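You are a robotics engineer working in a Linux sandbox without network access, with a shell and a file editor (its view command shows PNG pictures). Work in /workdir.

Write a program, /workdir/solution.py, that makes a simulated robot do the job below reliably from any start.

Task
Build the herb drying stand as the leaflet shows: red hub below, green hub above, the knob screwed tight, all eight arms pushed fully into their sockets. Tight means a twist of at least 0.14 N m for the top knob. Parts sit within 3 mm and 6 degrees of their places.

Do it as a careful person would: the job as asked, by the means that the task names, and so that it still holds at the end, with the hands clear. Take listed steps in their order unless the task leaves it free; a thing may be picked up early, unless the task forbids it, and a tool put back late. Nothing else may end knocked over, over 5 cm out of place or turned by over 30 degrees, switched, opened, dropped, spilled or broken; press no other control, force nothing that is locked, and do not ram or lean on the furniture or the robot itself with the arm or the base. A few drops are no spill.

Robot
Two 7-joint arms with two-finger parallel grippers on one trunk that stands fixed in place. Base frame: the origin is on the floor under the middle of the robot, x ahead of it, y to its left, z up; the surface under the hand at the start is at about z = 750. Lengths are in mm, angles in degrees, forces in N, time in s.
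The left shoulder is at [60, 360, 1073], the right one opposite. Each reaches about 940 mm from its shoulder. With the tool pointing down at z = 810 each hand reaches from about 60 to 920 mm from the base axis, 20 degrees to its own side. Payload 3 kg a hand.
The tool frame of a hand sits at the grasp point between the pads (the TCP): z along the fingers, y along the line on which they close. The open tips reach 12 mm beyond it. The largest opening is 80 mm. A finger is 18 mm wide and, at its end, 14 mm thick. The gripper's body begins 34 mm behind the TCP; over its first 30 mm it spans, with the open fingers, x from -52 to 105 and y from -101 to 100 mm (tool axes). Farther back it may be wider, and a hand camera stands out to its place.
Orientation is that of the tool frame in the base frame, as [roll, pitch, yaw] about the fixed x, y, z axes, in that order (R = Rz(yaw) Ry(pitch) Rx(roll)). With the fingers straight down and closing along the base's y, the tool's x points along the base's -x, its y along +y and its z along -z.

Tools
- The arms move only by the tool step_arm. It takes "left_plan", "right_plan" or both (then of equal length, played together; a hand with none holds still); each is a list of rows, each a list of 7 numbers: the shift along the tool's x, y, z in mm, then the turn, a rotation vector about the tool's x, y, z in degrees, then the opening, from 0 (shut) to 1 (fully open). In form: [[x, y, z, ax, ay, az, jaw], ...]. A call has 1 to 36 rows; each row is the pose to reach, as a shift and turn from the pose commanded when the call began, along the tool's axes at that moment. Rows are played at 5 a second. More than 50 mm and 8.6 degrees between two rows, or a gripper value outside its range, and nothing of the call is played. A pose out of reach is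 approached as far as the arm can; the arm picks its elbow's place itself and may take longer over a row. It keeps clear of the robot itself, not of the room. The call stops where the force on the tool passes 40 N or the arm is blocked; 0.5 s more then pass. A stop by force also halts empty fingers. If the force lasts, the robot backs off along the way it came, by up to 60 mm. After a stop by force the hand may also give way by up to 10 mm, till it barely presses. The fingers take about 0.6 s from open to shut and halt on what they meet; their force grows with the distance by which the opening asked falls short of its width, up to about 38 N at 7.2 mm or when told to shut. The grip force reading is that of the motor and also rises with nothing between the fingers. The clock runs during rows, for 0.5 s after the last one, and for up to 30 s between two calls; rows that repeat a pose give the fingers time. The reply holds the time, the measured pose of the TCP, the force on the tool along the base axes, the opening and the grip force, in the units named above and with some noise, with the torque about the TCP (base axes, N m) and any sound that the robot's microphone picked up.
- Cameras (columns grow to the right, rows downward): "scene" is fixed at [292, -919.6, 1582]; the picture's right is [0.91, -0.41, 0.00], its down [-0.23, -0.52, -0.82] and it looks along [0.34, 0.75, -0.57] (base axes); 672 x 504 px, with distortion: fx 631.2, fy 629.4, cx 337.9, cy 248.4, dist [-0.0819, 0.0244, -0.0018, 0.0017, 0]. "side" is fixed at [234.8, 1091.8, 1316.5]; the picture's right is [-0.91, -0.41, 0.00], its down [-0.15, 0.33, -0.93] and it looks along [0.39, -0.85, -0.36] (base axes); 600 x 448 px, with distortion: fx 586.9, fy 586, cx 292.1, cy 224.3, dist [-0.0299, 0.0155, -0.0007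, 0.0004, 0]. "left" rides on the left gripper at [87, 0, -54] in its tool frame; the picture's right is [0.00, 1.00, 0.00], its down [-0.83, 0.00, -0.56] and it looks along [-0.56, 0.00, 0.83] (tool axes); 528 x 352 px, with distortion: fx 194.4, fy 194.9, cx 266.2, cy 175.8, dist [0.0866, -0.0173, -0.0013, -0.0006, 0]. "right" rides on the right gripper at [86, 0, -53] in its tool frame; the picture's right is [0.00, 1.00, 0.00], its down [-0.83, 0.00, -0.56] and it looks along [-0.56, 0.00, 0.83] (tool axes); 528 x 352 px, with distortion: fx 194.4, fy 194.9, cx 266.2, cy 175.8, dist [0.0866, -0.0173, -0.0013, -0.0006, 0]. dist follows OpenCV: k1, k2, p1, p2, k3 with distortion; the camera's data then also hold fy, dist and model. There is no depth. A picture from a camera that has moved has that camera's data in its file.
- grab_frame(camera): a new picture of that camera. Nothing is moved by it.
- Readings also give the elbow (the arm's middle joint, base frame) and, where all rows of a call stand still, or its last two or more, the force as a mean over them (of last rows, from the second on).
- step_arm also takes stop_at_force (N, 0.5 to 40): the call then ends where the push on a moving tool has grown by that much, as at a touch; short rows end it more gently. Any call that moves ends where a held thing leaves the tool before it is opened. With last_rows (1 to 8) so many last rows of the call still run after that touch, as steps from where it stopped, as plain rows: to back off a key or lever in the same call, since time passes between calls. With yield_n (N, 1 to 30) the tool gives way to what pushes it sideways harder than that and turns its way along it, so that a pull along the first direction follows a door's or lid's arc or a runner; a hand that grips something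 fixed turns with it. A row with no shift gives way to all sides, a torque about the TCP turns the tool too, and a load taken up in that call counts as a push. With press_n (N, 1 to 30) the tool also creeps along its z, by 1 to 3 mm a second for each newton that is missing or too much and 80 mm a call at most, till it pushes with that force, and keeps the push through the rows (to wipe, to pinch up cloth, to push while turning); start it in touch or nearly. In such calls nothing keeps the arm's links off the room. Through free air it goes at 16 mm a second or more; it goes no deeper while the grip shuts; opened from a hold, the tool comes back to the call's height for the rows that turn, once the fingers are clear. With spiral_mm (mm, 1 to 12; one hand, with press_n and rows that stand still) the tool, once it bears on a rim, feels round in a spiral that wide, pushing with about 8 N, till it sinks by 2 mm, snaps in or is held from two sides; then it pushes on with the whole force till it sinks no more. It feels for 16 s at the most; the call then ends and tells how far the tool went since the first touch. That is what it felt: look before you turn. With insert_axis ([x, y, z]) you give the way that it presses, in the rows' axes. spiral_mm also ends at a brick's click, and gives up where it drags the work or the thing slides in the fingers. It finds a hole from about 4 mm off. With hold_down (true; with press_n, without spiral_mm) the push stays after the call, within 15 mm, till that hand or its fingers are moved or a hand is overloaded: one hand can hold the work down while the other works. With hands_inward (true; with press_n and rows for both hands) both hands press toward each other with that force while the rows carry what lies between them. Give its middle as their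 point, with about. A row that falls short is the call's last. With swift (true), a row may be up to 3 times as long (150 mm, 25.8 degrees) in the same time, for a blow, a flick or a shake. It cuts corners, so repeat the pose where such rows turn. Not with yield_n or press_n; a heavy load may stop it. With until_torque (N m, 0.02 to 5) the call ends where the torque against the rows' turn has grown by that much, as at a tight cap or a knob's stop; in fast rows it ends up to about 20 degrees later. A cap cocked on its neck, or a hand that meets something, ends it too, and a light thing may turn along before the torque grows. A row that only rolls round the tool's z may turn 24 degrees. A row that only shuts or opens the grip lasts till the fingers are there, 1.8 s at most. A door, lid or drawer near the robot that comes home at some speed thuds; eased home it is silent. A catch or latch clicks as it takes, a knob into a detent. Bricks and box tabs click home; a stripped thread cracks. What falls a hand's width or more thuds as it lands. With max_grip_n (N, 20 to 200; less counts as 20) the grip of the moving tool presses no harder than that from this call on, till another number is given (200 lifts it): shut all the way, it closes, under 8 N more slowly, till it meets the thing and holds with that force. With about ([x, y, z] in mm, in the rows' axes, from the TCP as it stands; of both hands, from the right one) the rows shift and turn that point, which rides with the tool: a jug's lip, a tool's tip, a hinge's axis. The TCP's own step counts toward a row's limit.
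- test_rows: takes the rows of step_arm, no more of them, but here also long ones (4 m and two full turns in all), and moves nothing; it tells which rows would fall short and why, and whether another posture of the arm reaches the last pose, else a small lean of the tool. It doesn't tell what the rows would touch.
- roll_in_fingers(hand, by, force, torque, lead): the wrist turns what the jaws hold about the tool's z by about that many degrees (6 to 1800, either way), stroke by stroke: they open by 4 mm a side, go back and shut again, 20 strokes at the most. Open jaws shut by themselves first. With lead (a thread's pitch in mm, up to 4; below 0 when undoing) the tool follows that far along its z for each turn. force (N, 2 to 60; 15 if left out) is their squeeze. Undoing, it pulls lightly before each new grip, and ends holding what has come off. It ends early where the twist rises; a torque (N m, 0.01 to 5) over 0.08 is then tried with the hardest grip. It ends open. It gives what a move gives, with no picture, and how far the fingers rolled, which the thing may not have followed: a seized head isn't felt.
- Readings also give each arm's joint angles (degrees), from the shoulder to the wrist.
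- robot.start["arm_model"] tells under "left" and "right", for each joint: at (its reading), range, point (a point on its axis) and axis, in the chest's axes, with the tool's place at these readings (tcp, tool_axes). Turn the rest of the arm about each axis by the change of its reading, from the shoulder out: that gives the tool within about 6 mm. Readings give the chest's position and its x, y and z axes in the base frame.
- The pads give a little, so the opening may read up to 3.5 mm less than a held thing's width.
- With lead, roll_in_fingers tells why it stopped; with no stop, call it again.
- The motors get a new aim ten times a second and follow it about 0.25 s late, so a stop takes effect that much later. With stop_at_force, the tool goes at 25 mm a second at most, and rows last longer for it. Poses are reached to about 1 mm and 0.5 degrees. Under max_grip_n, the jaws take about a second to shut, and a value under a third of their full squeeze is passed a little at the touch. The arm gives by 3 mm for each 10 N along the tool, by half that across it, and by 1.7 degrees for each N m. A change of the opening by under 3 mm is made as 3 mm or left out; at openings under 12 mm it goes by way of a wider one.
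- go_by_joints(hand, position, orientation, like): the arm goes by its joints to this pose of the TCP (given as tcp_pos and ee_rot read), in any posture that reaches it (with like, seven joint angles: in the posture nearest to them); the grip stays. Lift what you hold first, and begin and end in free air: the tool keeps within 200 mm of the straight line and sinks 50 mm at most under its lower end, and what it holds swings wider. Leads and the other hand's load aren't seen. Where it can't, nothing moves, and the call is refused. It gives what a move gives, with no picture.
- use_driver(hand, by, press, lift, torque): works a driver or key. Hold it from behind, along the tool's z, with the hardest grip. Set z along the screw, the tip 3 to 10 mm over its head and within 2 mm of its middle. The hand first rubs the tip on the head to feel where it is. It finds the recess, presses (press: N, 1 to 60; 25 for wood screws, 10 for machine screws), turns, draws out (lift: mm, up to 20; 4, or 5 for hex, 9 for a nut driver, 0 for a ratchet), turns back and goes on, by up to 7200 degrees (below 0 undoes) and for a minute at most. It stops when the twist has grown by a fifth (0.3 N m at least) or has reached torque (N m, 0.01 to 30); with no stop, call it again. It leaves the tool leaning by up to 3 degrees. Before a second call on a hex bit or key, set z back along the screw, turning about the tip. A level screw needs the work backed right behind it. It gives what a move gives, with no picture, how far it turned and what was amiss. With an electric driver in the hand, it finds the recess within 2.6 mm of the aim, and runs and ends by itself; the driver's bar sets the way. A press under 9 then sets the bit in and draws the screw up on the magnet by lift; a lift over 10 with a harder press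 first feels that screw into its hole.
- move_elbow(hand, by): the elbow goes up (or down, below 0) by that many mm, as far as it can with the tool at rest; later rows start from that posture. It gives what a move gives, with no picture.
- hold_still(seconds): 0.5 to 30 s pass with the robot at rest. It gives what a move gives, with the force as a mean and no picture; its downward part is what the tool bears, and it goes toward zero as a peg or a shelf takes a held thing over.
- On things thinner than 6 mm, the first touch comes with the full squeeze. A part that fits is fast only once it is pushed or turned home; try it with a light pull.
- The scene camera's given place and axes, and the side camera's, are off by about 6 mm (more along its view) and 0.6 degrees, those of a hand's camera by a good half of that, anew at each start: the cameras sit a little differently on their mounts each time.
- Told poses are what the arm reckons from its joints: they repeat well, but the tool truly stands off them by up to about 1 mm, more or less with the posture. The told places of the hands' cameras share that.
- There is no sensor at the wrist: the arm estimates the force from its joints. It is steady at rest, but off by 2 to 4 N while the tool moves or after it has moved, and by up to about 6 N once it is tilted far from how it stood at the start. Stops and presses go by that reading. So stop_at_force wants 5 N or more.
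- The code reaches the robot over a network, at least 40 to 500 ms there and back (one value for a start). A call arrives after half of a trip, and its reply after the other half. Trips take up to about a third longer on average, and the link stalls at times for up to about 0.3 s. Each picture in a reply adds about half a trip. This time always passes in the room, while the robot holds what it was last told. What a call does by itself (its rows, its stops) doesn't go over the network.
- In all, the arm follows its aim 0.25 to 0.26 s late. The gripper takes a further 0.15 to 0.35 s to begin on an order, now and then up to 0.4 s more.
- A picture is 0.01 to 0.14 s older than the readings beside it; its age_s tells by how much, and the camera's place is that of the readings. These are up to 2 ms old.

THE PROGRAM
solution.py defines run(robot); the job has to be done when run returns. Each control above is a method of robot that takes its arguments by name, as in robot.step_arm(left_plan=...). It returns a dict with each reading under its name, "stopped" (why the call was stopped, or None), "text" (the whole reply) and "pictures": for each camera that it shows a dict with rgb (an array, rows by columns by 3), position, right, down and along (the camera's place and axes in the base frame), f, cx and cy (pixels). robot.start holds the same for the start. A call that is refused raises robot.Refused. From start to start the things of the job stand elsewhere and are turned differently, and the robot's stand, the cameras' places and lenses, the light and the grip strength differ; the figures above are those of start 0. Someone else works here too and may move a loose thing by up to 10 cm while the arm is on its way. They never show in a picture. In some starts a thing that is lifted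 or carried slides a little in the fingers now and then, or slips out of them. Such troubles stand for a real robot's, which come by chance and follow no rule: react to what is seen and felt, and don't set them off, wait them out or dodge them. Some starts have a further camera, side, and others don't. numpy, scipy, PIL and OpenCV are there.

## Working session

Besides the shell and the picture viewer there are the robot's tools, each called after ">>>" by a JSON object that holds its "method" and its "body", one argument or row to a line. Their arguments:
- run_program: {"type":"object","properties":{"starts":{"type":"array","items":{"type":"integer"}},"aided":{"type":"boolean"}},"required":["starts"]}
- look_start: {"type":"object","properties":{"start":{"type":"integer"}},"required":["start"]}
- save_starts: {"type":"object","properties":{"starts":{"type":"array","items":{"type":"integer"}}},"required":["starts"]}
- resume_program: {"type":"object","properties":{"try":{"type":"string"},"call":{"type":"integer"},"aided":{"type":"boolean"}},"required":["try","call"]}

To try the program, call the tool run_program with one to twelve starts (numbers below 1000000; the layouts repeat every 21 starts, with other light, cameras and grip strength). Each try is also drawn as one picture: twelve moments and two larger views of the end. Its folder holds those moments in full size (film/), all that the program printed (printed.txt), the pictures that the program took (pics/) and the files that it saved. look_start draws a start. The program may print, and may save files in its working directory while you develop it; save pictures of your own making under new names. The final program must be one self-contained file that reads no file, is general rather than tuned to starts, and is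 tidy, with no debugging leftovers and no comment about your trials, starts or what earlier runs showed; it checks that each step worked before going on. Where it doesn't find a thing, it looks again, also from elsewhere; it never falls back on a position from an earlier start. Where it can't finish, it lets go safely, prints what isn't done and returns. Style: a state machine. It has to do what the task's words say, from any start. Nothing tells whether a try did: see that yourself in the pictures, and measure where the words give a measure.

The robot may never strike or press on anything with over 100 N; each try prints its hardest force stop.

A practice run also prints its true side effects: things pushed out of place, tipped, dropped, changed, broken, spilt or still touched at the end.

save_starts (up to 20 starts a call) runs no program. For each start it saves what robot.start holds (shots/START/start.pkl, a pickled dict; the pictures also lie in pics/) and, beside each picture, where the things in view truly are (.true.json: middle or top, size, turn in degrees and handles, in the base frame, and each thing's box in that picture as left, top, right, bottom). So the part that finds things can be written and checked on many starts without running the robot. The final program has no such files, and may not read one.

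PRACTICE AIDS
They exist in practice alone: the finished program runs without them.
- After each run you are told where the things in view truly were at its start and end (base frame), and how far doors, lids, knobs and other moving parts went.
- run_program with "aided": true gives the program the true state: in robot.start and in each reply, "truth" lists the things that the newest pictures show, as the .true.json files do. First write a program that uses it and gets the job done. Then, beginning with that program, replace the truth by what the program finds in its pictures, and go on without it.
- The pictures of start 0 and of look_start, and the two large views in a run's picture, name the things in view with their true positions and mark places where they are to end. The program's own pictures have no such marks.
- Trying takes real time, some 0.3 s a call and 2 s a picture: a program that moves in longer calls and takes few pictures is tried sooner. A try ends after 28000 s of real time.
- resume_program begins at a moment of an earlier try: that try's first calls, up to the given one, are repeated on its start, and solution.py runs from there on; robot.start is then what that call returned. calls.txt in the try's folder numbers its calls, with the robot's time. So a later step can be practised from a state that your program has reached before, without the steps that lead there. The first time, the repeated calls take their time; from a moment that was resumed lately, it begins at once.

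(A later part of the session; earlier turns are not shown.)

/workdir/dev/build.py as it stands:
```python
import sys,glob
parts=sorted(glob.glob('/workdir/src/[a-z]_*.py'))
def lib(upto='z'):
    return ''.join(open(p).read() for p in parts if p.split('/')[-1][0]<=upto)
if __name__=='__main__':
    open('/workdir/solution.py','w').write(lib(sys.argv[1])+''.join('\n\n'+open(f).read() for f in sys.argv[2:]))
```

```bash
cd /workdir && python3 dev/build.py z && python3 -m py_compile solution.py && wc solution.py && grep -n -i -E "spy|debug|pickle|open\(|truth|start0|trial|imwrite|\.save|TODO" solution.py; awk 'length>120' solution.py | head; python3 dev/names.py | grep -v "unused local"; sed -n 1,420p solution.py
```

```text
  2244  13765 109639 solution.py
unused {'in_socket'}
unknown self attrs {'width', 'THICKNESS'}
unused methods set()
long []
2244 lines
"""Builds the herb drying stand in the leaflet's order: post, red hub, spacer, green hub, knob, then the eight arms.

Every part is known by its shape and colour. The hands' cameras find the parts, and measure their poses by fitting
those shapes to the edges in the pictures. One hand holds a part while the other one looks at the joint from the side.
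The state machine is the class Job at the end.
"""

from collections import Counter
from contextlib import suppress
from functools import lru_cache
from itertools import product
from operator import itemgetter
from typing import NamedTuple

import cv2
import numpy as np
from scipy.sparse.csgraph import dijkstra
from scipy.spatial import cKDTree
from scipy.spatial.distance import cdist
from scipy.spatial.transform import Rotation

X, Y, Z = np.eye(3)
first = itemgetter(0)
inverse = np.linalg.inv


# ----------------------------------------------------------------------------
# Poses: 4 x 4 matrices, lengths in mm, angles in degrees
# ----------------------------------------------------------------------------

def unit(v):
    v = np.asarray(v, float)
    return v / np.maximum(np.linalg.norm(v, axis=-1, keepdims=True), 1e-12)


def pose(place=(0, 0, 0), axes=None):
    T = np.eye(4)
    T[:3, 3] = place
    if axes is not None:
        T[:3, :3] = axes
    return T


def shift(x=0.0, y=0.0, z=0.0):
    return pose((x, y, z))


def turn(axis, degrees=1.0):
    return pose(axes=Rotation.from_rotvec(np.asarray(axis, float) * degrees, degrees=True).as_matrix())


def nudge(step):
    """The pose of a shift and a rotation vector."""
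    return pose(step[:3]) @ turn(step[3:])


def between(A, B):
    """Shift and rotation vector that lead from pose A to pose B, in A's axes."""
    T = inverse(A) @ B
    return np.r_[T[:3, 3], Rotation.from_matrix(T[:3, :3]).as_rotvec(degrees=True)]


def apply(T, points):
    return np.asarray(points, float) @ T[:3, :3].T + T[:3, 3]


def angle(a, b):
    return np.degrees(np.arccos(np.clip(unit(a) @ unit(b), -1, 1)))


def heading(v):
    return np.degrees(np.arctan2(v[1], v[0]))


def wrap(degrees, period=360.0):
    return (degrees + period / 2) % period - period / 2


def frame(place, z, x):
    """The pose whose z axis is z and whose x axis is as near to x as can be."""
    z = unit(z)
    y = unit(np.cross(z, x))
    return pose(place, np.column_stack([np.cross(y, z), y, z]))


# ----------------------------------------------------------------------------
# Shapes: solids that hide things, and the edges that they show in a picture
# ----------------------------------------------------------------------------

CREASE, HOLE, SMOOTH = 0, 1, 2   # a smooth edge shows only as part of the outline


class Shape:
    def __init__(self, colour, spacing=2.0, roughness=0.0):
        self.colour = colour
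        self.spacing = spacing           # of the edge points
        self.roughness = roughness       # how far the real outline strays from this one
        self.marks = np.zeros((0, 10))   # point, tangent, way into the hole, kind
        self.rings = np.zeros((0, 8))    # centre, axis, radius, slope
        self.cones = np.zeros((0, 9))    # base, axis, length, radius, slope
        self.boxes = np.zeros((0, 15))   # centre, three axes, half sizes

    def _steps(self, length, least=1):
        n = max(least, int(round(length / self.spacing)))
        return (np.arange(n) + 0.5) / n

    def _mark(self, T, points, tangents, inward, kind):
        R = T[:3, :3].T
        rows = np.column_stack([apply(T, points), tangents @ R, inward @ R, np.full(len(points), kind)])
        self.marks = np.vstack([self.marks, rows])

    def line(self, T, a, b, kind=CREASE, inward=Z):
        a, b = np.asarray(a, float), np.asarray(b, float)
        spacing = 0.5 if kind == HOLE else 1.0
        s = 0.08 + 0.84 * self._steps(np.linalg.norm(b - a) / spacing, 2)[:, None]
        self._mark(T, a + s * (b - a), np.tile(unit(b - a), (len(s), 1)), np.tile(inward, (len(s), 1)), kind)

    def circle(self, T, z, r, kind=CREASE):
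        a = 2 * np.pi * self._steps(2 * np.pi * r, 12)
        out = np.column_stack([np.cos(a), np.sin(a), 0 * a])
        self._mark(T, r * out + z * Z, np.cross(Z, out), -out, kind)

    def square_hole(self, T, z, half):
        for k in range(4):
            self.line(T @ turn(Z, 90 * k), (half, -half, z), (half, half, z), HOLE, -X)

    def turned(self, T, profile, sharp=(), smooth=(), outline=True):
        """A solid of revolution about T's z from (z, radius) pairs; sharp and smooth list those that show as rims."""
        for (z0, r0), (z1, r1) in zip(profile, profile[1:]):
            if z1 - z0 < 1e-6:
                continue
            slope = (r1 - r0) / (z1 - z0)
            self.cones = np.vstack([self.cones, np.r_[apply(T, z0 * Z), T[:3, 2], z1 - z0, r0, slope]])
            for s in self._steps(z1 - z0) if outline else ():
                ring = np.r_[apply(T, (z0 + s * (z1 - z0)) * Z), T[:3, 2], r0 + s * (r1 - r0), slope]
                self.rings = np.vstack([self.rings, ring])
        for k in sharp:
            self.circle(T, *profile[k])
        for k in smooth:
            self.circle(T, *profile[k], SMOOTH)

    def block(self, T, low, high, edges=True):
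        low, high = np.asarray(low, float), np.asarray(high, float)
        self.boxes = np.vstack([self.boxes, np.r_[apply(T, (low + high) / 2), T[:3, :3].T.ravel(), (high - low) / 2]])
        for k in range(3) if edges else ():
            for u in (low, high):
                for v in (low, high):
                    a = low.copy()
                    a[(k + 1) % 3], a[(k + 2) % 3] = u[(k + 1) % 3], v[(k + 2) % 3]
                    b = a.copy()
                    b[k] = high[k]
                    self.line(T, a, b)

    def edges(self, eye):
        """Edge points as seen from eye (own frame): rows like marks, and which of them exist."""
        centre, axis, r, slope = self.rings[:, :3], self.rings[:, 3:6], self.rings[:, 6:7], self.rings[:, 7:]
        d = centre - eye
        along = np.sum(d * axis, 1, keepdims=True)
        across = d - along * axis
        cos = (slope * along - r) / np.maximum(np.linalg.norm(across, axis=1, keepdims=True), 1e-6)
        real = np.abs(cos[:, 0]) < 0.98
        cos = np.clip(cos, -1, 1)
        rows = [self.marks]
        for sign in (1, -1):
            out = cos * unit(across) + sign * np.sqrt(1 - cos ** 2) * np.cross(axis, unit(across))
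            rows.append(np.column_stack([centre + r * out, unit(axis + slope * out), -out, 0 * r]))
        return np.vstack(rows), np.r_[np.ones(len(self.marks), bool), real, real]

    def hit(self, eye, rays, reach, grow=0.0):
        """Which of the unit rays from eye meet the shape within reach, the shape grown by some mm."""
        found = np.zeros(len(rays), bool)
        reach = np.broadcast_to(reach, len(rays))[:, None]
        if len(self.cones):
            axis, length, radius, slope = self.cones[:, 3:6], *self.cones[:, 6:].T
            e = eye - self.cones[:, :3]
            z0 = np.sum(e * axis, 1)
            dz = rays @ axis.T
            dz = np.where(np.abs(dz) < 1e-9, 1e-9, dz)
            ta, tb = (-grow - z0) / dz, (length + grow - z0) / dz
            t0, t1 = np.maximum(np.minimum(ta, tb), 0), np.minimum(np.maximum(ta, tb), reach)
            r0 = radius + grow * np.hypot(1, slope) + slope * z0
            a = 1 - dz ** 2 * (1 + slope ** 2)
            b = rays @ e.T - z0 * dz - r0 * slope * dz
            c = np.sum(e * e, 1) - z0 ** 2 - r0 ** 2
            mid = np.minimum(np.maximum(-b / np.where(np.abs(a) < 1e-9, 1e-9, a), t0), t1)
            inside = np.min([(a * t + 2 * b) * t + c for t in (t0, t1, mid)], axis=0) < 0
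            found |= np.any(inside & (t0 < t1) & (length + 2 * grow > 0), 1)
        for box in self.boxes:
            axes, half = box[3:12].reshape(3, 3), box[12:] + grow
            e, d = axes @ (eye - box[:3]), rays @ axes.T
            d = np.where(np.abs(d) < 1e-9, 1e-9, d)
            ta, tb = (-half - e) / d, (half - e) / d
            found |= np.maximum(np.minimum(ta, tb).max(1), 0) < np.minimum(np.maximum(ta, tb).min(1), reach[:, 0])
        return found

    def cloud(self, spacing=6.0):
        """Points all over the surface."""
        def spread(low, high):
            return np.linspace(low, high, int(np.ceil((high - low) / spacing)) + 1)
        points = []
        for cone in self.cones:
            length, radius, slope = cone[6:]
            T = frame(cone[:3], cone[3:6], X + 0.37 * Y + 0.11 * Z)
            for z in spread(0, length * np.hypot(1, slope)) / np.hypot(1, slope):
                r = radius + slope * z
                a = spread(0, 2 * np.pi * r)[1:] / r
                points.append(apply(T, np.column_stack([r * np.cos(a), r * np.sin(a), z + 0 * a])))
        for box in self.boxes:
            grid = np.stack(np.meshgrid(*[spread(-h, h) for h in box[12:]]), -1).reshape(-1, 3)
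            skin = grid[np.any(np.abs(grid) > box[12:] - 1e-6, 1)]
            points.append(box[:3] + skin @ box[3:12].reshape(3, 3))
        return np.vstack(points)


# ----------------------------------------------------------------------------
# The kit and the gripper. Each part's z is its axis, its origin at its lower end.
# ----------------------------------------------------------------------------

HERE = np.eye(4)
HUBS = ("red", "green")
ARM_LENGTH = 130.0
SOCKET_RISE = 15.0
SOCKET_DEPTH = 18.3
POST_SQUARE_TOP, POST_TOP = 209.0, 221.0
SEAT = {"post": 6.0, "red": 133.0, "spacer": 159.0, "green": 189.0, "knob": 215.0}   # heights over the foot's sole


def socket(hub, k):
    """The mouth of a hub's socket in the hub's frame: z points out of it, x upward."""
    bearing = 90 * k + (45 if hub == "green" else 0)
    return turn(Z, bearing) @ shift(z=6.0) @ turn(Y, 90 - SOCKET_RISE) @ turn(Z, 180) @ shift(z=40.0)


def foot_shape():
    s = Shape("iron", 3.0)
    s.turned(HERE, [(0, 60.3), (3.5, 60.3), (14, 28), (20, 20.7), (28, 20.7)], sharp=(0, 1, 4))
    s.square_hole(HERE, 28, 9.1)
    return s


def post_shape():
    s = Shape("wood")
    s.block(HERE, (-8.9, -8.9, 0), (8.9, 8.9, 22))
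    s.turned(HERE, [(22, 15), (34, 15), (40, 11.2), (68, 12.6), (109.5, 10.6), (115.3, 15), (127, 15)], sharp=(0, 6))
    s.block(HERE, (-7, -7, 127), (7, 7, POST_SQUARE_TOP))
    s.turned(HERE, [(POST_SQUARE_TOP, 2.7), (POST_TOP, 2.7)], outline=False)
    return s


def hub_shape(colour):
    s = Shape(colour, 2.0, 0.2)
    s.turned(HERE, [(0, 16.9), (26, 16.9)], sharp=(0, 1))
    for z in (0, 26):
        s.square_hole(HERE, z, 7.25)
    for k in range(4):
        s.turned(socket(colour, k), [(-25, 9.25), (0, 9.25)], sharp=(1,))
        s.circle(socket(colour, k), 0, 6.25, HOLE)
    return s


def spacer_shape():
    s = Shape("brown")
    s.turned(HERE, [(0, 14.9), (30, 14.9)], sharp=(0, 1))
    for z in (0, 30):
        s.circle(HERE, z, 10.45, HOLE)
    return s


def knob_shape():
    s = Shape("brass", 1.5, 0.45)
    collar = [(0, 13), (3.6, 13), (3.6, 9), (10.2, 9)]
    head = [(10.2, 11.8), (14.5, 14.4), (23, 14.7), (27, 12.2), (30.5, 8.2), (34.2, 0.5)]
    s.turned(HERE, collar + head, sharp=(0,), smooth=(1, 4, 5, 6, 7, 8))
    return s


def arm_shape():
    s = Shape("wood", 2.5)
    s.turned(HERE, [(0, 5.2), (0.8, 6), (ARM_LENGTH - 0.8, 6), (ARM_LENGTH, 5.2)], sharp=(0, 3))
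    return s


def rest_shape():
    s = Shape("wood")
    s.block(HERE, (-14, -14, -5), (1, 14, 5), edges=False)
    return s


def gripper_shape(width, camera=True):
    """The hand in its tool frame; the first two boxes are the finger tips."""
    s = Shape("rubber", 1.0)
    for low, high in (((-9.5, 0, -7), (9.5, 14, 12)), ((-10, 7, -22), (10, 22, -7)), ((-11, 3, -34), (11, 27, -22))):
        for T in (HERE, turn(Z, 180)):
            s.block(T @ shift(y=width / 2), low, high, edges=False)
    s.block(HERE, (-22, -96, -45), (22, 96, -34), edges=False)
    s.block(HERE, (-31, -102, -100), (31, 102, -45), edges=False)
    s.block(HERE, (-53, -20, -82), (-31, 20, -38), edges=False)
    s.block(HERE, (-55, -55, -160), (55, 55, -100), edges=False)
    if camera:
        s.block(HERE, (68, -15, -78), (108, 15, -38), edges=False)
        s.block(HERE, (31, -6, -92), (70, 6, -58), edges=False)
    return s


SHAPES = {"foot": foot_shape(), "post": post_shape(), "red": hub_shape("red"), "green": hub_shape("green"),
          "spacer": spacer_shape(), "knob": knob_shape(), "arm": arm_shape(), "rest": rest_shape()}
CLOUDS = {kind: shape.cloud() for kind, shape in SHAPES.items()}
MIDDLE = {"foot": 10.0, "post": 100.0, "red": 13.0, "green": 13.0, "spacer": 15.0, "knob": 17.0,
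          "arm": ARM_LENGTH / 2, "rest": 0.0}


class Body:
    """A thing and its pose: in the base frame, or in the tool frame of the hand that holds it."""

    def __init__(self, kind, T, hand=None, shape=None):
        self.kind, self.T, self.hand = kind, T, hand
        self.shape = shape or SHAPES[kind]

    def placed(self, tools):
        return self.T if self.hand is None else tools[self.hand] @ self.T

    @property
    def middle(self):
        return apply(self.T, MIDDLE[self.kind] * Z)


# ----------------------------------------------------------------------------
# Vision: colours, and poses from edges
# ----------------------------------------------------------------------------

def ramp(value, none, full):
    return np.clip((value - none) / (full - none), 0, 1)


def likeness(rgb, colour):
    """How much each pixel looks like a material, from 0 to 1."""
    r, g, b = np.moveaxis(np.maximum(rgb, 0) + 6.0, -1, 0)
    warm, cool, top = np.log(r / g), np.log(b / g), np.maximum(np.maximum(r, g), b)
    if colour == "red":
        return ramp(warm, 0.42, 0.7) * ramp(warm + cool, -0.15, 0.15)
    if colour == "green":
        return ramp(warm, -0.1, -0.25) * ramp(cool, -0.12, -0.3)
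    if colour == "wood":
        return ramp(warm - cool, 0.15, 0.4) * ramp(warm, 0.0, 0.1) * ramp(warm, 0.8, 0.6) * ramp(top, 45, 80)
    if colour == "brass":
        return ramp(cool, -0.35, -0.7) * ramp(warm, -0.05, 0.08) * ramp(warm, 0.7, 0.5)
    if colour == "brown":
        matt = ramp(warm, 0.18, 0.35) * ramp(cool, -0.15, -0.35) * ramp(top, 190, 140)
        return np.maximum(matt, 0.4 * ramp(warm, -0.02, 0.1) * ramp(top, 240, 205)) * ramp(warm, 1.0, 0.8)
    if colour == "iron":
        grey = ramp(warm - cool, -0.12, 0.08) * ramp(warm - cool, 0.75, 0.5) * ramp(top, 210, 160)
        return np.maximum(grey, 0.6 * ramp(top, 70, 40))
    if colour == "dull":   # the mat under any colour cast
        return ramp(warm - cool, 0.4, 0.25) * ramp(cool, -0.28, -0.18) * ramp(top, 35, 60) * ramp(top, 245, 225)
    if colour == "rubber":
        return ramp(top, 140, 90)
    return ramp(warm - cool, 0.16, 0.02) * ramp(cool, -0.2, -0.1) * ramp(top, 35, 60)   # the blue mat


def camera_pose(picture):
    return frame(picture["position"], picture["along"], picture["right"])


def behind(eye, points, bodies, tools, grow):
    """Which points (base frame) one of the bodies, grown by some mm, hides from eye."""
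    rays, reach = unit(points - eye), np.linalg.norm(points - eye, axis=1)
    found = np.zeros(len(points), bool)
    for body in bodies:
        back = inverse(body.placed(tools))
        found |= body.shape.hit(apply(back, eye), rays @ back[:3, :3].T, reach - 2.5 * grow, grow)
    return found


def hand_bodies(widths, side):
    """Both hands as things that may block the view of one hand's camera."""
    return [Body("hand", HERE, s, gripper_shape(width, s != side)) for s, width in widths.items()]


class View:
    """One picture of a hand's camera, with where both hands stood. Mounts and colour gains may be amended later."""

    def __init__(self, picture, side, tools, widths, mounts, gains):
        self.side, self.tools, self.mounts, self.gains = side, tools, mounts, gains
        self.rgb = np.asarray(picture["rgb"], np.float32)
        self.lens = np.array([[picture["f"], 0, picture["cx"]],
                              [0, picture.get("fy", picture["f"]), picture["cy"]], [0, 0, 1.0]])
        self.dist = np.asarray(picture.get("dist", np.zeros(5)), float)
        self.hands = hand_bodies(widths, side)

    @property
    def eye(self):
        return self.tools[self.side] @ self.mounts[self.side]

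    def project(self, points):
        """Pixels of points that are given in the camera's frame."""
        x, y = np.clip(points[:, :2] / np.maximum(points[:, 2:], 1.0), -1.9, 1.9).T
        k1, k2, p1, p2, k3 = self.dist
        r2 = np.minimum(x * x + y * y, 3.6)
        gain = 1 + r2 * (k1 + r2 * (k2 + r2 * k3))
        bent = np.column_stack([x * gain + 2 * p1 * x * y + p2 * (r2 + 2 * x * x),
                                y * gain + 2 * p2 * x * y + p1 * (r2 + 2 * y * y)])
        return bent * np.diag(self.lens)[:2] + self.lens[:2, 2]

    def within(self, pixels, margin=5):
        return np.all((pixels > margin) & (pixels < np.array(self.rgb.shape[1::-1]) - 1 - margin), axis=-1)

    def sample(self, pixels):
        u, v = np.moveaxis(pixels.astype(np.float32), -1, 0)
        return cv2.remap(self.rgb, u, v, cv2.INTER_CUBIC, borderMode=cv2.BORDER_REPLICATE) * self.gains[self.side]

    def hidden(self, points, bodies):
        return behind(self.eye[:3, 3], points, bodies + self.hands, self.tools, 1.0)


class Edges:
    """The edges that a body should show in a view, and what the picture has near them."""

    def __init__(self, view, eye, body, others):
        self.view, self.shape = view, body.shape
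        placed = body.placed(view.tools)
```

```bash
cd /workdir && grep -n "in_socket" solution.py; sed -n 420,945p solution.py
```

```text
1308:def in_socket(hub, k):
1318:          **{f"{hub} arm {n + 1}": in_socket(hub, k) for hub in HUBS for n, k in enumerate((0, 1, 3, 2))}}
        placed = body.placed(view.tools)
        T = inverse(eye) @ placed
        origin = inverse(T)[:3, 3]
        rows, keep = body.shape.edges(origin)
        seen = apply(T, rows[:, :3])
        keep &= (seen[:, 2] > 15) & view.within(view.project(seen))
        rows = rows[keep]
        reach = np.linalg.norm(rows[:, :3] - origin, axis=1)
        rays = unit(rows[:, :3] - origin)
        keep = ~body.shape.hit(origin, rays, reach - 0.5, -0.15)
        keep[keep] = ~view.hidden(apply(placed, rows[keep, :3]), [b for b in others if b is not body])
        keep &= np.linalg.norm(np.cross(rays, rows[:, 3:6]), axis=1) > 0.15
        rows, rays = rows[keep], rays[keep]

        across = unit(np.cross(rays, rows[:, 3:6]))
        one, two = (body.shape.hit(origin, unit(rays + s * across * 1.5 / view.lens[0, 0]), 1e4) for s in (1, -1))
        across[np.where(rows[:, 9] == HOLE, np.sum(across * rows[:, 6:9], 1) < 0, one & ~two)] *= -1
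        keep = rows[:, 9] != SMOOTH
        keep[~keep] = ~body.shape.hit(origin, unit(rays + across * 0.3 / view.lens[0, 0])[~keep], 1e4)
        rows, across = rows[keep], across[keep]
        self.hole = rows[:, 9] == HOLE
        self.outline = (one != two)[keep] & ~self.hole

        self.points = apply(T, rows[:, :3])
        self.pixels = view.project(self.points)
        along = view.project(apply(T, rows[:, :3] + 0.1 * rows[:, 3:6])) - self.pixels
        self.normals = unit(along[:, ::-1] * (1, -1))
        outward = view.project(apply(T, rows[:, :3] + 0.1 * across)) - self.pixels
        self.normals *= np.where(np.sum(outward * self.normals, 1) < 0, -1, 1)[:, None]

    def search(self, span):
        """For each point the offset (px) of the best edge within span along its normal, and its weight."""
        steps = np.arange(-span - 3, span + 3.01, 0.5)
        line = self.pixels[:, None] + steps[:, None] * self.normals[:, None]
        along = (self.normals[:, ::-1] * (1, -1))[:, None]
        profile = sum(self.view.sample(line + k * along) for k in (-1, 0, 1)) / 3
        n = len(steps) - 10

        def at(values, k):
            return values[:, 5 + k:5 + k + n]

        change = (at(profile, 2) - at(profile, -2)) / 2 + at(profile, 1) - at(profile, -1)
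        strength = np.linalg.norm(change, axis=2)
        like = likeness(profile, self.shape.colour)
        inner, outer = (at(like, -3) + at(like, -5)) / 2, (at(like, 3) + at(like, 5)) / 2
        fits = 0.1 + 0.4 * np.maximum(inner, outer)
        fits = np.where(self.outline[:, None], (0.05 + inner) * (1 - 0.75 * outer), fits)
        fits = np.where(self.hole[:, None], (change.sum(2) < 0) * (0.3 + 0.7 * inner), fits)
        worth = fits * ramp(strength, 6, 40)
        peak = np.zeros_like(strength, bool)
        peak[:, 1:-1] = (strength[:, 1:-1] >= strength[:, :-2]) & (strength[:, 1:-1] > strength[:, 2:])
        offsets = steps[5:-5]
        best = np.argmax(peak * worth * strength ** 0.3 * np.exp(-(offsets / span) ** 2), 1).clip(1, n - 2)
        row = np.arange(len(best))
        a, b, c = (strength[row, best + k] for k in (-1, 0, 1))
        fine = 0.25 * np.clip((a - c) / np.minimum(a - 2 * b + c, -1e-6), -1, 1)
        return offsets[best] + fine, (peak * worth)[row, best]

    def slopes(self, T):
        """How the points move along their normals (px) as a frame at T (camera's frame) shifts and turns."""
        gradient = np.column_stack([np.sum((self.view.project(self.points + 0.05 * d) - self.pixels) * self.normals, 1)
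                                    for d in (X, Y, Z)]) / 0.05 @ T[:3, :3]
        return np.hstack([gradient, np.radians(np.cross(apply(inverse(T), self.points), gradient))])


class Free:
    """Bodies whose common pose is to be measured, and how far it may be off along and about the axes of pivot.

    Riders move with them, but their edges are not looked at."""

    def __init__(self, bodies, spread, pivot=None, riders=()):
        self.bodies, self.riders, self.spread = bodies, list(riders), np.asarray(spread, float)
        self.pivot = bodies[0].T @ shift(z=MIDDLE[bodies[0].kind]) if pivot is None else pivot
        self.rests = [inverse(self.pivot) @ body.T for body in bodies + self.riders]
        self.step = np.zeros(6)
        self.tally = np.zeros((1, 2))   # for each view, how many edge points were expected and how many found

    def place(self, step):
        self.step = step
        for body, rest in zip(self.bodies + self.riders, self.rests):
            body.T = self.pivot @ nudge(step) @ rest

    @property
    def in_view(self):
        return self.tally[:, 0].sum() >= 30

    def match(self, views=slice(None)):
        """The share of the expected edges that were found."""
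        expected, found = self.tally[views].sum(0)
        return found / max(expected, 20)

    def lever(self, point, tools):
        """How a point (base frame) that rides with the bodies moves with their step."""
        T = self.bodies[0].placed(tools) @ inverse(self.rests[0])
        return T[:3, :3] @ np.hstack([np.eye(3), np.radians(np.cross(np.eye(3), apply(inverse(T), point))).T])


# How far a camera's pose and the outlines (px) may be off: in any view, and in that of a hand on what it holds.
VIEW_SPREAD = np.array([0.75, 0.75, 0.75, 0.1, 0.1, 0.1, 0.15])
OWN_SPREAD = np.array([0.3, 0.3, 0.3, 0.08, 0.08, 0.08, 0.15])
MOUNT_SPREAD = np.array([4.0, 4.0, 5.0, 0.4, 0.4, 0.4])


def fit(views, free, others=(), spans=(6, 4, 3, 2, 2), told_mount=None):
    """Moves the free bodies until their edges lie on those of the views; gives the covariance of their steps.

    With told_mount, the mount of the views' camera is measured too."""
    moving = [body for f in free for body in f.bodies]
    others = moving + [body for body in others if body not in moving]
    lead = 6 * len(free) + 6
    cameras = [OWN_SPREAD if any(body.hand == view.side for body in moving) else VIEW_SPREAD for view in views]
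    spread = np.concatenate([f.spread for f in free] + [MOUNT_SPREAD] + cameras)
    drift = np.zeros((len(views), 7))
    mounts, side = views[0].mounts, views[0].side
    for span in spans:
        off = np.zeros(6) if told_mount is None else between(told_mount, mounts[side])
        H = np.diag(spread ** -2.0)
        pull = -np.concatenate([f.step for f in free] + [off, drift.ravel()]) / spread ** 2
        for i, f in enumerate(free):
            f.tally = np.zeros((len(views), 2))
            for (v, view), (body, rest) in product(enumerate(views), zip(f.bodies, f.rests)):
                eye = view.eye @ nudge(drift[v, :6])
                edges = Edges(view, eye, body, others)
                if len(edges.points) < 4:
                    continue
                offset, weight = edges.search(span + 1.5 * body.shape.roughness)
                miss = offset - drift[v, 6] * edges.outline
                J = np.zeros((len(miss), len(spread)))
                J[:, 6 * i:6 * i + 6] = edges.slopes(inverse(eye) @ body.placed(view.tools) @ inverse(rest))
                camera = -edges.slopes(HERE)
                J[:, lead - 6:lead] = camera * (told_mount is not None)
                J[:, lead + 7 * v:lead + 7 * v + 7] = np.column_stack([camera, edges.outline])
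                plain = edges.outline | edges.hole
                slack = 1 + body.shape.roughness * view.lens[0, 0] / edges.points[:, 2]
                found = ramp(weight, 0.02, 0.25) * ramp(np.abs(miss) / slack, 1.6, 0.8)
                f.tally[v] += plain.sum(), found[plain].sum()
                weight = weight / (1 + (miss / slack / (0.3 * span)) ** 2) ** 1.5 / (0.7 * slack) ** 2
                H += J.T @ (J * weight[:, None])
                pull += J.T @ (weight * miss)
        variances = np.linalg.inv(H)
        step = variances @ pull
        drift += step[lead:].reshape(-1, 7)
        if told_mount is not None:
            mounts[side] = mounts[side] @ nudge(step[lead - 6:lead])
        for i, f in enumerate(free):
            f.place(f.step + step[6 * i:6 * i + 6])
    return variances


def measure(views, free, others=(), tries=6, enough=0.85, hints=()):
    """Fits from the believed pose, then from the hinted steps and others near it as long as the match is poor.

    Gives the best match."""
    guesses = np.random.default_rng(tries).normal(size=(tries - 1, 6)) * free.spread * 0.7
    best = None
    for step in (free.step, *hints, *(free.step + guesses)):
        free.place(step)
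        fit(views, [free], others)
        if best is None or free.match() > best[0] + 0.01:
            best = free.match(), free.step, free.tally
        if best[0] > enough:
            break
    free.place(best[1])
    free.tally = best[2]
    return best[0]


# ----------------------------------------------------------------------------
# The arms: postures, and how near they come to things
# ----------------------------------------------------------------------------

SIDES = ("left", "right")
SIGN = {"left": 1.0, "right": -1.0}
OTHER = {"left": "right", "right": "left"}
DOWN = turn(Y, 180)
JOINT_LOW = np.array([-164, -99, -164, 6, -164, -33, -209.0])
JOINT_HIGH = np.array([164, 99, 164, 174, 164, 179, 119.0])
UPPER_ARM, FOREARM, ELBOW_OFFSET, WRIST_OFFSET, HAND_LENGTH = 316.0, 384.0, 82.5, 88.0, 207.0


def spin(axis, radians):
    """Rotation matrices about one of the axes 0, 1, 2."""
    radians = np.asarray(radians, float)
    R = np.zeros(radians.shape + (3, 3))
    i, j = (axis + 1) % 3, (axis + 2) % 3
    R[..., axis, axis] = 1
    R[..., i, i] = R[..., j, j] = np.cos(radians)
    R[..., j, i] = np.sin(radians)
    R[..., i, j] = -R[..., j, i]
    return R


class Linkage:
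    """One arm's kinematics; joint angles as the robot reads them."""

    def __init__(self, side, chest):
        self.shoulder = np.asarray(chest, float) + (60.0, 360.0 * SIGN[side], 0.0)
        self.sense = np.array([-SIGN[side], 1, -SIGN[side], -1, -SIGN[side], -1, -SIGN[side]])
        self.zero = np.array([0, 0, 0, 0, 0, 180.0, 0])

    def forward(self, joints):
        """Elbows, wrists and tool poses for rows of joint angles."""
        q = np.radians(np.atleast_2d(joints) * self.sense + self.zero).T
        R = spin(2, q[0]) @ spin(1, q[1]) @ spin(2, q[2])
        elbow = self.shoulder + R @ (ELBOW_OFFSET, 0, UPPER_ARM)
        R = R @ spin(1, -q[3])
        wrist = elbow + R @ (-ELBOW_OFFSET, 0, FOREARM)
        R = R @ spin(2, q[4]) @ spin(1, -q[5])
        tools = np.tile(HERE, (len(wrist), 1, 1))
        tools[:, :3, 3] = wrist + R @ (WRIST_OFFSET, 0, -HAND_LENGTH)
        tools[:, :3, :3] = R @ DOWN[:3, :3] @ spin(2, q[6])
        return elbow, wrist, tools

    def may_reach(self, places, ways):
        """Whether the arm is long enough for tools at these places that point these ways."""
        back = places - HAND_LENGTH * ways - self.shoulder
        return np.hypot(np.sum(back * ways, -1), np.linalg.norm(np.cross(back, ways), axis=-1) - WRIST_OFFSET) < 718

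    def postures(self, T):
        """The postures within the joints' ranges that put the tool at T, as rows of joint angles."""
        last = np.radians(np.arange(JOINT_LOW[6], JOINT_HIGH[6], 1.5) * self.sense[6])
        R6 = T[:3, :3] @ spin(2, -last) @ DOWN[:3, :3]
        back = np.einsum("nji,nj->ni", R6, self.shoulder - T[:3, 3] + R6 @ (WRIST_OFFSET, 0, -HAND_LENGTH))
        a, b = np.hypot(UPPER_ARM, ELBOW_OFFSET), np.hypot(FOREARM, ELBOW_OFFSET)
        cos = (np.sum(back ** 2, 1) - a * a - b * b) / (2 * a * b)
        q4 = -np.arccos(cos.clip(-1, 1)) - np.arctan2(ELBOW_OFFSET, UPPER_ARM) - np.arctan2(ELBOW_OFFSET, FOREARM)
        sx, _, sz = (spin(1, q4) @ (-ELBOW_OFFSET, 0, -UPPER_ARM) + (ELBOW_OFFSET, 0, -FOREARM)).T
        ok = (np.abs(cos) < 1) & (np.abs(back[:, 1]) < np.abs(sx))
        q5 = np.arcsin(-back[ok, 1] / sx[ok])
        q5 = np.r_[q5, np.pi - q5]
        last, R6, back, q4, sx, sz = (np.concatenate([v[ok], v[ok]]) for v in (last, R6, back, q4, sx, sz))
        q6 = np.arctan2(back[:, 0], back[:, 2]) - np.arctan2(sx * np.cos(q5), sz)
        R = R6 @ spin(1, q6) @ spin(2, -q5) @ spin(1, q4)
        q1, q3 = np.arctan2(R[:, 1, 2], R[:, 0, 2]), np.arctan2(R[:, 2, 1], -R[:, 2, 0])
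        q2 = np.arccos(R[:, 2, 2].clip(-1, 1))
        q = np.hstack([(q1, q2, q3, q4, q5, q6, last), (q1 + np.pi, -q2, q3 + np.pi, q4, q5, q6, last)]).T
        middle = (JOINT_LOW + JOINT_HIGH) / 2
        joints = middle + wrap((np.degrees(q) - self.zero) * self.sense - middle)
        return joints[np.all((joints > JOINT_LOW + 2) & (joints < JOINT_HIGH - 2), 1) & (joints[:, 3] > 35)]

    @staticmethod
    def strain(joints):
        """How awkward postures are: near a joint's end, stretched out or with the elbow swung far."""
        room = np.minimum(joints - JOINT_LOW, JOINT_HIGH - joints)
        return (3 * np.sum(ramp(room, 25, 0) ** 2, -1) + 4 * ramp(joints[..., 3], 65, 35) ** 2
                + (joints[..., 2] / 50) ** 2 + (joints[..., 0] / 120) ** 2 + (joints[..., 4] / 160) ** 2)

    def easiest(self, T, near=None, bond=1.0):
        """The strain and joint angles of the best posture for T, kept close to near if given."""
        joints = self.postures(T)
        if not len(joints):
            return np.inf, None
        cost = self.strain(joints)
        if near is not None:
            cost = cost + bond * np.sum(((joints - near) / 60) ** 2, 1)
        return cost.min(), joints[cost.argmin()]


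# ----------------------------------------------------------------------------
# The robot: readings, rows and pictures
# ----------------------------------------------------------------------------

FULL_OPENING = 80.0
ROWS_PER_CALL = 20


def line(A, B, pace, swing=8.0):
    """Poses from A (left out) straight to B, at most pace mm and swing degrees apart."""
    step = between(A, B)
    n = int(np.ceil(max(np.linalg.norm(step[:3]) / pace, np.linalg.norm(step[3:]) / swing, 1)))
    return [A @ nudge(step * k / n) for k in range(1, n + 1)]


class Rig:
    def __init__(self, robot):
        self.robot = robot
        self.links = {s: Linkage(s, robot.start["chest position"]) for s in SIDES}
        self.tools, self.widths, self.joints = {}, {}, {}
        self.read(robot.start)
        self.openings = dict(self.widths)
        self.told_mounts = {s: inverse(self.tools[s]) @ camera_pose(robot.start["pictures"][s]) for s in SIDES}
        self.mounts = dict(self.told_mounts)
        self.gains = {s: np.ones(3, np.float32) for s in SIDES}
        self.first_views = [self.view(robot.start, s) for s in SIDES]

    def read(self, reply):
        """Notes the readings of a reply; gives why the call was stopped, if it was."""
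        for s in SIDES:
            axes = Rotation.from_euler("xyz", reply[s + "_ee_rot"], degrees=True).as_matrix()
            self.tools[s] = pose(reply[s + "_tcp_pos"], axes)
            self.widths[s] = float(reply[s + "_width"])
            self.joints[s] = np.array(reply[s + "_joint angles"], float)
        return reply.get("stopped")

    def jaw(self, side):
        return float(np.clip(self.openings[side] / FULL_OPENING, 0, 1))

    def play(self, side, path, **options):
        """Takes a hand through a list of poses; tells why it was stopped, if it was."""
        for begin in range(0, len(path), ROWS_PER_CALL):
            start = self.tools[side] if begin == 0 else path[begin - 1]
            rows = [[*map(float, between(start, T)), self.jaw(side)] for T in path[begin:begin + ROWS_PER_CALL]]
            if stopped := self.read(self.robot.step_arm(**{side + "_plan": rows}, **options)):
                return stopped
        return None

    def go(self, side, T, pace, swing=8.0, **options):
        return self.play(side, line(self.tools[side], T, pace, swing), **options)

    def grip(self, side, opening):
        self.openings[side] = opening
        self.read(self.robot.step_arm(**{side + "_plan": [[0.0] * 6 + [self.jaw(side)]] * 2}))

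    def swing_to(self, side, T, joints):
        angles = Rotation.from_matrix(T[:3, :3]).as_euler("xyz", degrees=True)
        return self.read(self.robot.go_by_joints(hand=side, position=T[:3, 3].tolist(), orientation=angles.tolist(),
                                                 like=joints.tolist()))

    def roll(self, side, degrees, torque, lead):
        """Rolls what lies between the fingers; tells if the twist rose to that torque."""
        return "torque" in str(self.read(self.robot.roll_in_fingers(hand=side, by=degrees, torque=torque, lead=lead)))

    def view(self, reply, side):
        return View(reply["pictures"][side], side, dict(self.tools), dict(self.widths), self.mounts, self.gains)

    def look(self, side):
        return self.view(self.robot.grab_frame(camera=side), side)


# ----------------------------------------------------------------------------
# Free space: clearances, ways and places to look from
# ----------------------------------------------------------------------------

CORNERS = np.array([(i, j, k) for i in (-1, 1) for j in (-1, 1) for k in (-1, 1)], float)
HAND_CLOUD = gripper_shape(60).cloud(16.0)
# Centres and radii of balls that lie inside an open hand, and the radii of those that cover an arm.
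HAND_BALLS = np.array([(0, 50, -5, 10), (0, -50, -5, 10), (0, 72, -70, 31), (0, -72, -70, 31), (0, 0, -70, 35),
                       (88, 0, -58, 18), (0, 0, -130, 55), (0, 0, -210, 48.0)])
BALL_RADII = np.array([48, 48, 50, 62, 78, 72, 65, 65, 70.0])
FAR_AWAY = 1e4 * Z
JOINT_LEVERS = np.radians([700, 700, 350, 450, 220, 240, 130])   # mm that the hand may go for a degree of each joint
MARGINS = 28, 14, 7
COMPASS = unit([way for way in product((-1, 0, 1), repeat=3) if any(way)])
DETOURS = ((0, 0, 60), (-40, 0, 120), (-110, 40, 80), (-90, 0, 200), (-30, 110, 90), (-120, 130, 10), (0, 200, 40),
           (-200, 100, 160), (-180, 0, 280))


def arm_balls(link, joints):
    """Centres of balls that cover an arm from the back of the hand to the elbow."""
    elbow, wrist, tool = (v[0] for v in link.forward(joints))
    return np.vstack([apply(tool, np.outer((-150, -190, -225), Z)), np.linspace(wrist, elbow, 6)])


class Board:
    """The work board: the pose of its top's middle and its half sizes. The leaflet leans back behind it."""
    THICKNESS, RIM = 9.0, 10.0

    def __init__(self, T, half):
        self.T, self.half, self.top = T, np.asarray(half, float), T[2, 3]

    def inside(self, points):
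        """How far points lie inside the board's outline."""
        return (self.half - np.abs(apply(inverse(self.T), points)[..., :2])).min(-1)

    def height(self, points):
        return self.top - self.THICKNESS * (self.inside(points) < -2)

    def gap(self, points, headroom=0.0):
        x, y, z = apply(inverse(self.T), points).T
        before = self.half[0] + 58 + 0.5 * z - x + np.clip(np.abs(y) - 280, 0, 100)
        return np.minimum(points[:, 2] - self.height(points) - headroom, before)


class Space:
    """The room as one hand meets it; the other hand counts at each of the tool poses in visits.

    Headroom keeps the hand that much higher over the board, where things may lie that it doesn't know of."""

    def __init__(self, rig, board, side, bodies, visits, headroom):
        self.link, self.board, self.headroom, other = rig.links[side], board, headroom, OTHER[side]
        carried = np.vstack([HAND_CLOUD] + [apply(b.T, CLOUDS[b.kind]) for b in bodies if b.hand == other])
        clouds = [apply(b.T, CLOUDS[b.kind]) for b in bodies if b.hand is None] + [apply(T, carried) for T in visits]
        self.points = np.vstack(clouds + [FAR_AWAY])
        self.tree = cKDTree(self.points)
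        balls = arm_balls(rig.links[other], rig.joints[other]) - rig.tools[other][:3, 3]
        self.balls = np.vstack([balls + place for place in [T[:3, 3] for T in visits] or [FAR_AWAY]])
        self.radii = np.resize(BALL_RADII, len(self.balls)) + 10
        self.load = np.vstack([apply(b.T, CLOUDS[b.kind][::3]) for b in bodies if b.hand == side] + [np.zeros((0, 3))])

    def hand_gap(self, T, width):
        """The hand's least distance from anything; the body counts as a little bigger than it is."""
        boxes = hand_boxes(round(width))
        centres, halves = boxes[:, :3], boxes[:, 12:] + 3.0 * (np.arange(len(boxes)) >= 6)[:, None]
        corners = (centres[:, None] + CORNERS * halves[:, None]).reshape(-1, 3)
        gap = self.board.gap(apply(T, corners), self.headroom).min()
        near = self.tree.query_ball_point(apply(T, -70 * Z), 190)
        points = apply(inverse(T), np.vstack([self.points[near], self.balls]))
        beyond = np.abs(points[:, None] - centres) - halves
        distance = (np.linalg.norm(np.maximum(beyond, 0), axis=2) + np.minimum(beyond.max(2), 0)).min(1)
        distance[len(near):] -= self.radii
        return min(gap, distance.min(), 50.0)

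    def gaps(self, points, most=70.0):
        """The points' distances from anything."""
        flat = points.reshape(-1, 3)
        gaps = np.minimum(self.tree.query(flat, distance_upper_bound=most)[0], self.board.gap(flat, self.headroom))
        return np.minimum(gaps, np.min(cdist(flat, self.balls) - self.radii, axis=1)).reshape(points.shape[:-1])

    def arm_gap(self, joints):
        return np.min(self.gaps(arm_balls(self.link, joints), 120) - BALL_RADII)

    def load_gap(self, T):
        return np.min(self.gaps(apply(T, self.load)), initial=np.inf) - 4

    def gap(self, joints, width):
        T = self.link.forward(joints)[2][0]
        return min(self.hand_gap(T, width), self.arm_gap(joints), self.load_gap(T))

    def clear(self, start, goal, width, margin):
        """Whether the way from posture to posture keeps the margin; at its ends it may be as near as they are."""
        ends = [min(self.gap(joints, width), margin) - 2 for joints in (start, goal)]
        length = np.abs(goal - start) @ JOINT_LEVERS
        shares = np.linspace(0, 1, 3 + int(length / 25))[1:-1]
        wanted = np.minimum(ends[0] + 0.08 * length * shares, ends[1] + 0.08 * length * (1 - shares)).clip(max=margin)
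        order = np.argsort(np.arange(len(shares)) * 0.618 % 1)
        return all(self.gap(start + shares[k] * (goal - start), width) >= wanted[k] for k in order)

    def shifted(self, joints, offsets):
        """Postures near to one, with the tool shifted by the offsets."""
        T = self.link.forward(joints)[2][0]
        found = [self.link.easiest(pose(offset) @ T, joints, 4.0)[1] for offset in offsets]
        return [joints for joints in found if joints is not None]

    def detours(self, joints):
        """Postures near to one, with the tool drawn back, raised or taken toward its own shoulder."""
        back, aside = -self.link.forward(joints)[2][0][:3, 2], np.sign(self.link.shoulder[1])
        return self.shifted(joints, [60 * back, 140 * back, *(np.array(DETOURS) * (1, aside, 1))])

    def escape(self, joints, width):
        """Postures that lead step by step from a tight place to where there is room."""
        chain = [(self.gap(joints, width), joints)]
        while chain[-1][0] < MARGINS[0] + 10:
            steps = [(self.gap(q, width), q) for q in self.shifted(chain[-1][1], 20 * COMPASS)]
            best = max(steps, key=first, default=chain[-1])
            if best[0] < chain[-1][0] + 1:
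                break
            chain.append(best)
        return [joints for _, joints in chain[1:]]

    def route(self, start, goal, width):
        """Postures through which the joints take the arm clear of everything to goal, or None."""
        if self.clear(start, goal, width, MARGINS[0]):
            return [goal]
        detours = [q for joints in (start, (start + goal) / 2, goal) for q in self.detours(joints)]
        escapes = [self.escape(joints, width) for joints in (start, goal)]
        detours += [q for chain in escapes if chain for q in self.detours(chain[-1])]
        for margin in MARGINS:
            roomy = [q for q in detours if self.gap(q, width) > margin]
            stops = np.array([start, goal, *escapes[0], *escapes[1], *roomy])
            lengths = cdist(stops * JOINT_LEVERS, stops * JOINT_LEVERS, "cityblock") + 100
            clear = lru_cache(maxsize=None)(lambda a, b: self.clear(stops[a], stops[b], width, margin))
            for _ in range(400):
                after = dijkstra(lengths, indices=1, return_predecessors=True)[1]
                way = [0]
                while after[way[-1]] >= 0:
                    way.append(after[way[-1]])
                if way[-1] != 1:
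                    break
                blocked = next((leg for leg in zip(way, way[1:]) if not clear(*leg)), None)
                if blocked is None:
                    return list(stops[way[1:]])
                lengths[blocked] = lengths[blocked[::-1]] = np.inf
        return None


@lru_cache(maxsize=None)
def hand_boxes(width):
    return gripper_shape(width).boxes


def vantages(rig, space, side, points, bodies, wish, distance, seed):
    """Tool poses and postures from which the hand's camera has a good view of points, the best first.

    wish rates rows of ways from the points to the camera, and of the tool's axes: the lower, the better."""
    target, link, mount = points.mean(0), rig.links[side], rig.mounts[side]
    low, high = (0, 0, 0, -0.95, -0.65, distance[0]), (2 * np.pi, 2 * np.pi, 1, 0.95, 0.3, distance[1])
    yaw, slant, lean, u, v, far = np.random.default_rng(seed).uniform(low, high, (40000, 6)).T
    R = spin(2, slant) @ spin(0, np.radians(100) * lean) @ spin(2, yaw) @ DOWN[:3, :3]
    ray = unit(np.column_stack([u, v, np.ones_like(u)]))
    way = -np.einsum("nij,nj->ni", R @ mount[:3, :3], ray)
    places = target + far[:, None] * way - R @ mount[:3, 3]
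    seen = far[:, None, None] * ray[:, None] + (points - target) @ (R @ mount[:3, :3])
    outside = np.mean(np.any(np.abs(seen[..., :2]) > seen[..., 2:] * (1.15, 0.78), axis=2), axis=1)
    crossed = ramp(SIGN[side] * (rig.tools[OTHER[side]][1, 3] - places[:, 1] + 100 * R[:, 1, 2]), -40, 120)
    cost = 8 * outside + 3 * crossed + 0.6 * u * u + (far - distance[0]) / 70 + 0.6 * lean ** 2 + wish(way, R)

    order = np.argsort(cost)
    order = order[link.may_reach(places[order], R[order, :, 2])]
    balls = places[order, None] + HAND_BALLS[:, :3] @ R[order].transpose(0, 2, 1)
    order = order[np.all(space.gaps(balls) > HAND_BALLS[:, 3] + 12, axis=1)]

    hands = hand_bodies({**rig.widths, side: FULL_OPENING}, side)
    found = []
    for k in order[:600]:
        if len(found) > 2 and cost[k] > found[2][0]:
            break
        T = pose(places[k], R[k])
        gap = min(space.hand_gap(T, FULL_OPENING), space.load_gap(T))
        strain, joints = link.easiest(T, rig.joints[side], 0.12) if gap > 14 else (np.inf, None)
        if joints is None or (len(found) > 2 and cost[k] + strain > found[2][0]):
            continue
        gap = min(gap, space.arm_gap(joints))
        if gap > 14:
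            covered = behind((T @ mount)[:3, 3], points, bodies + hands, {**rig.tools, side: T}, 2.0).mean()
            found.append((cost[k] + strain + 6 * covered + 2 * ramp(gap, 35, 14), T, joints))
            found.sort(key=first)
    return [option[1:] for option in found[:6]]


# ----------------------------------------------------------------------------
# Finding things: the board by its mat, the parts by their colour and outline
# ----------------------------------------------------------------------------

TABLE_HEIGHT = 750.0
MAT_TINT = np.array([0.94, 1.0, 1.015])
CELL = 2.0
```

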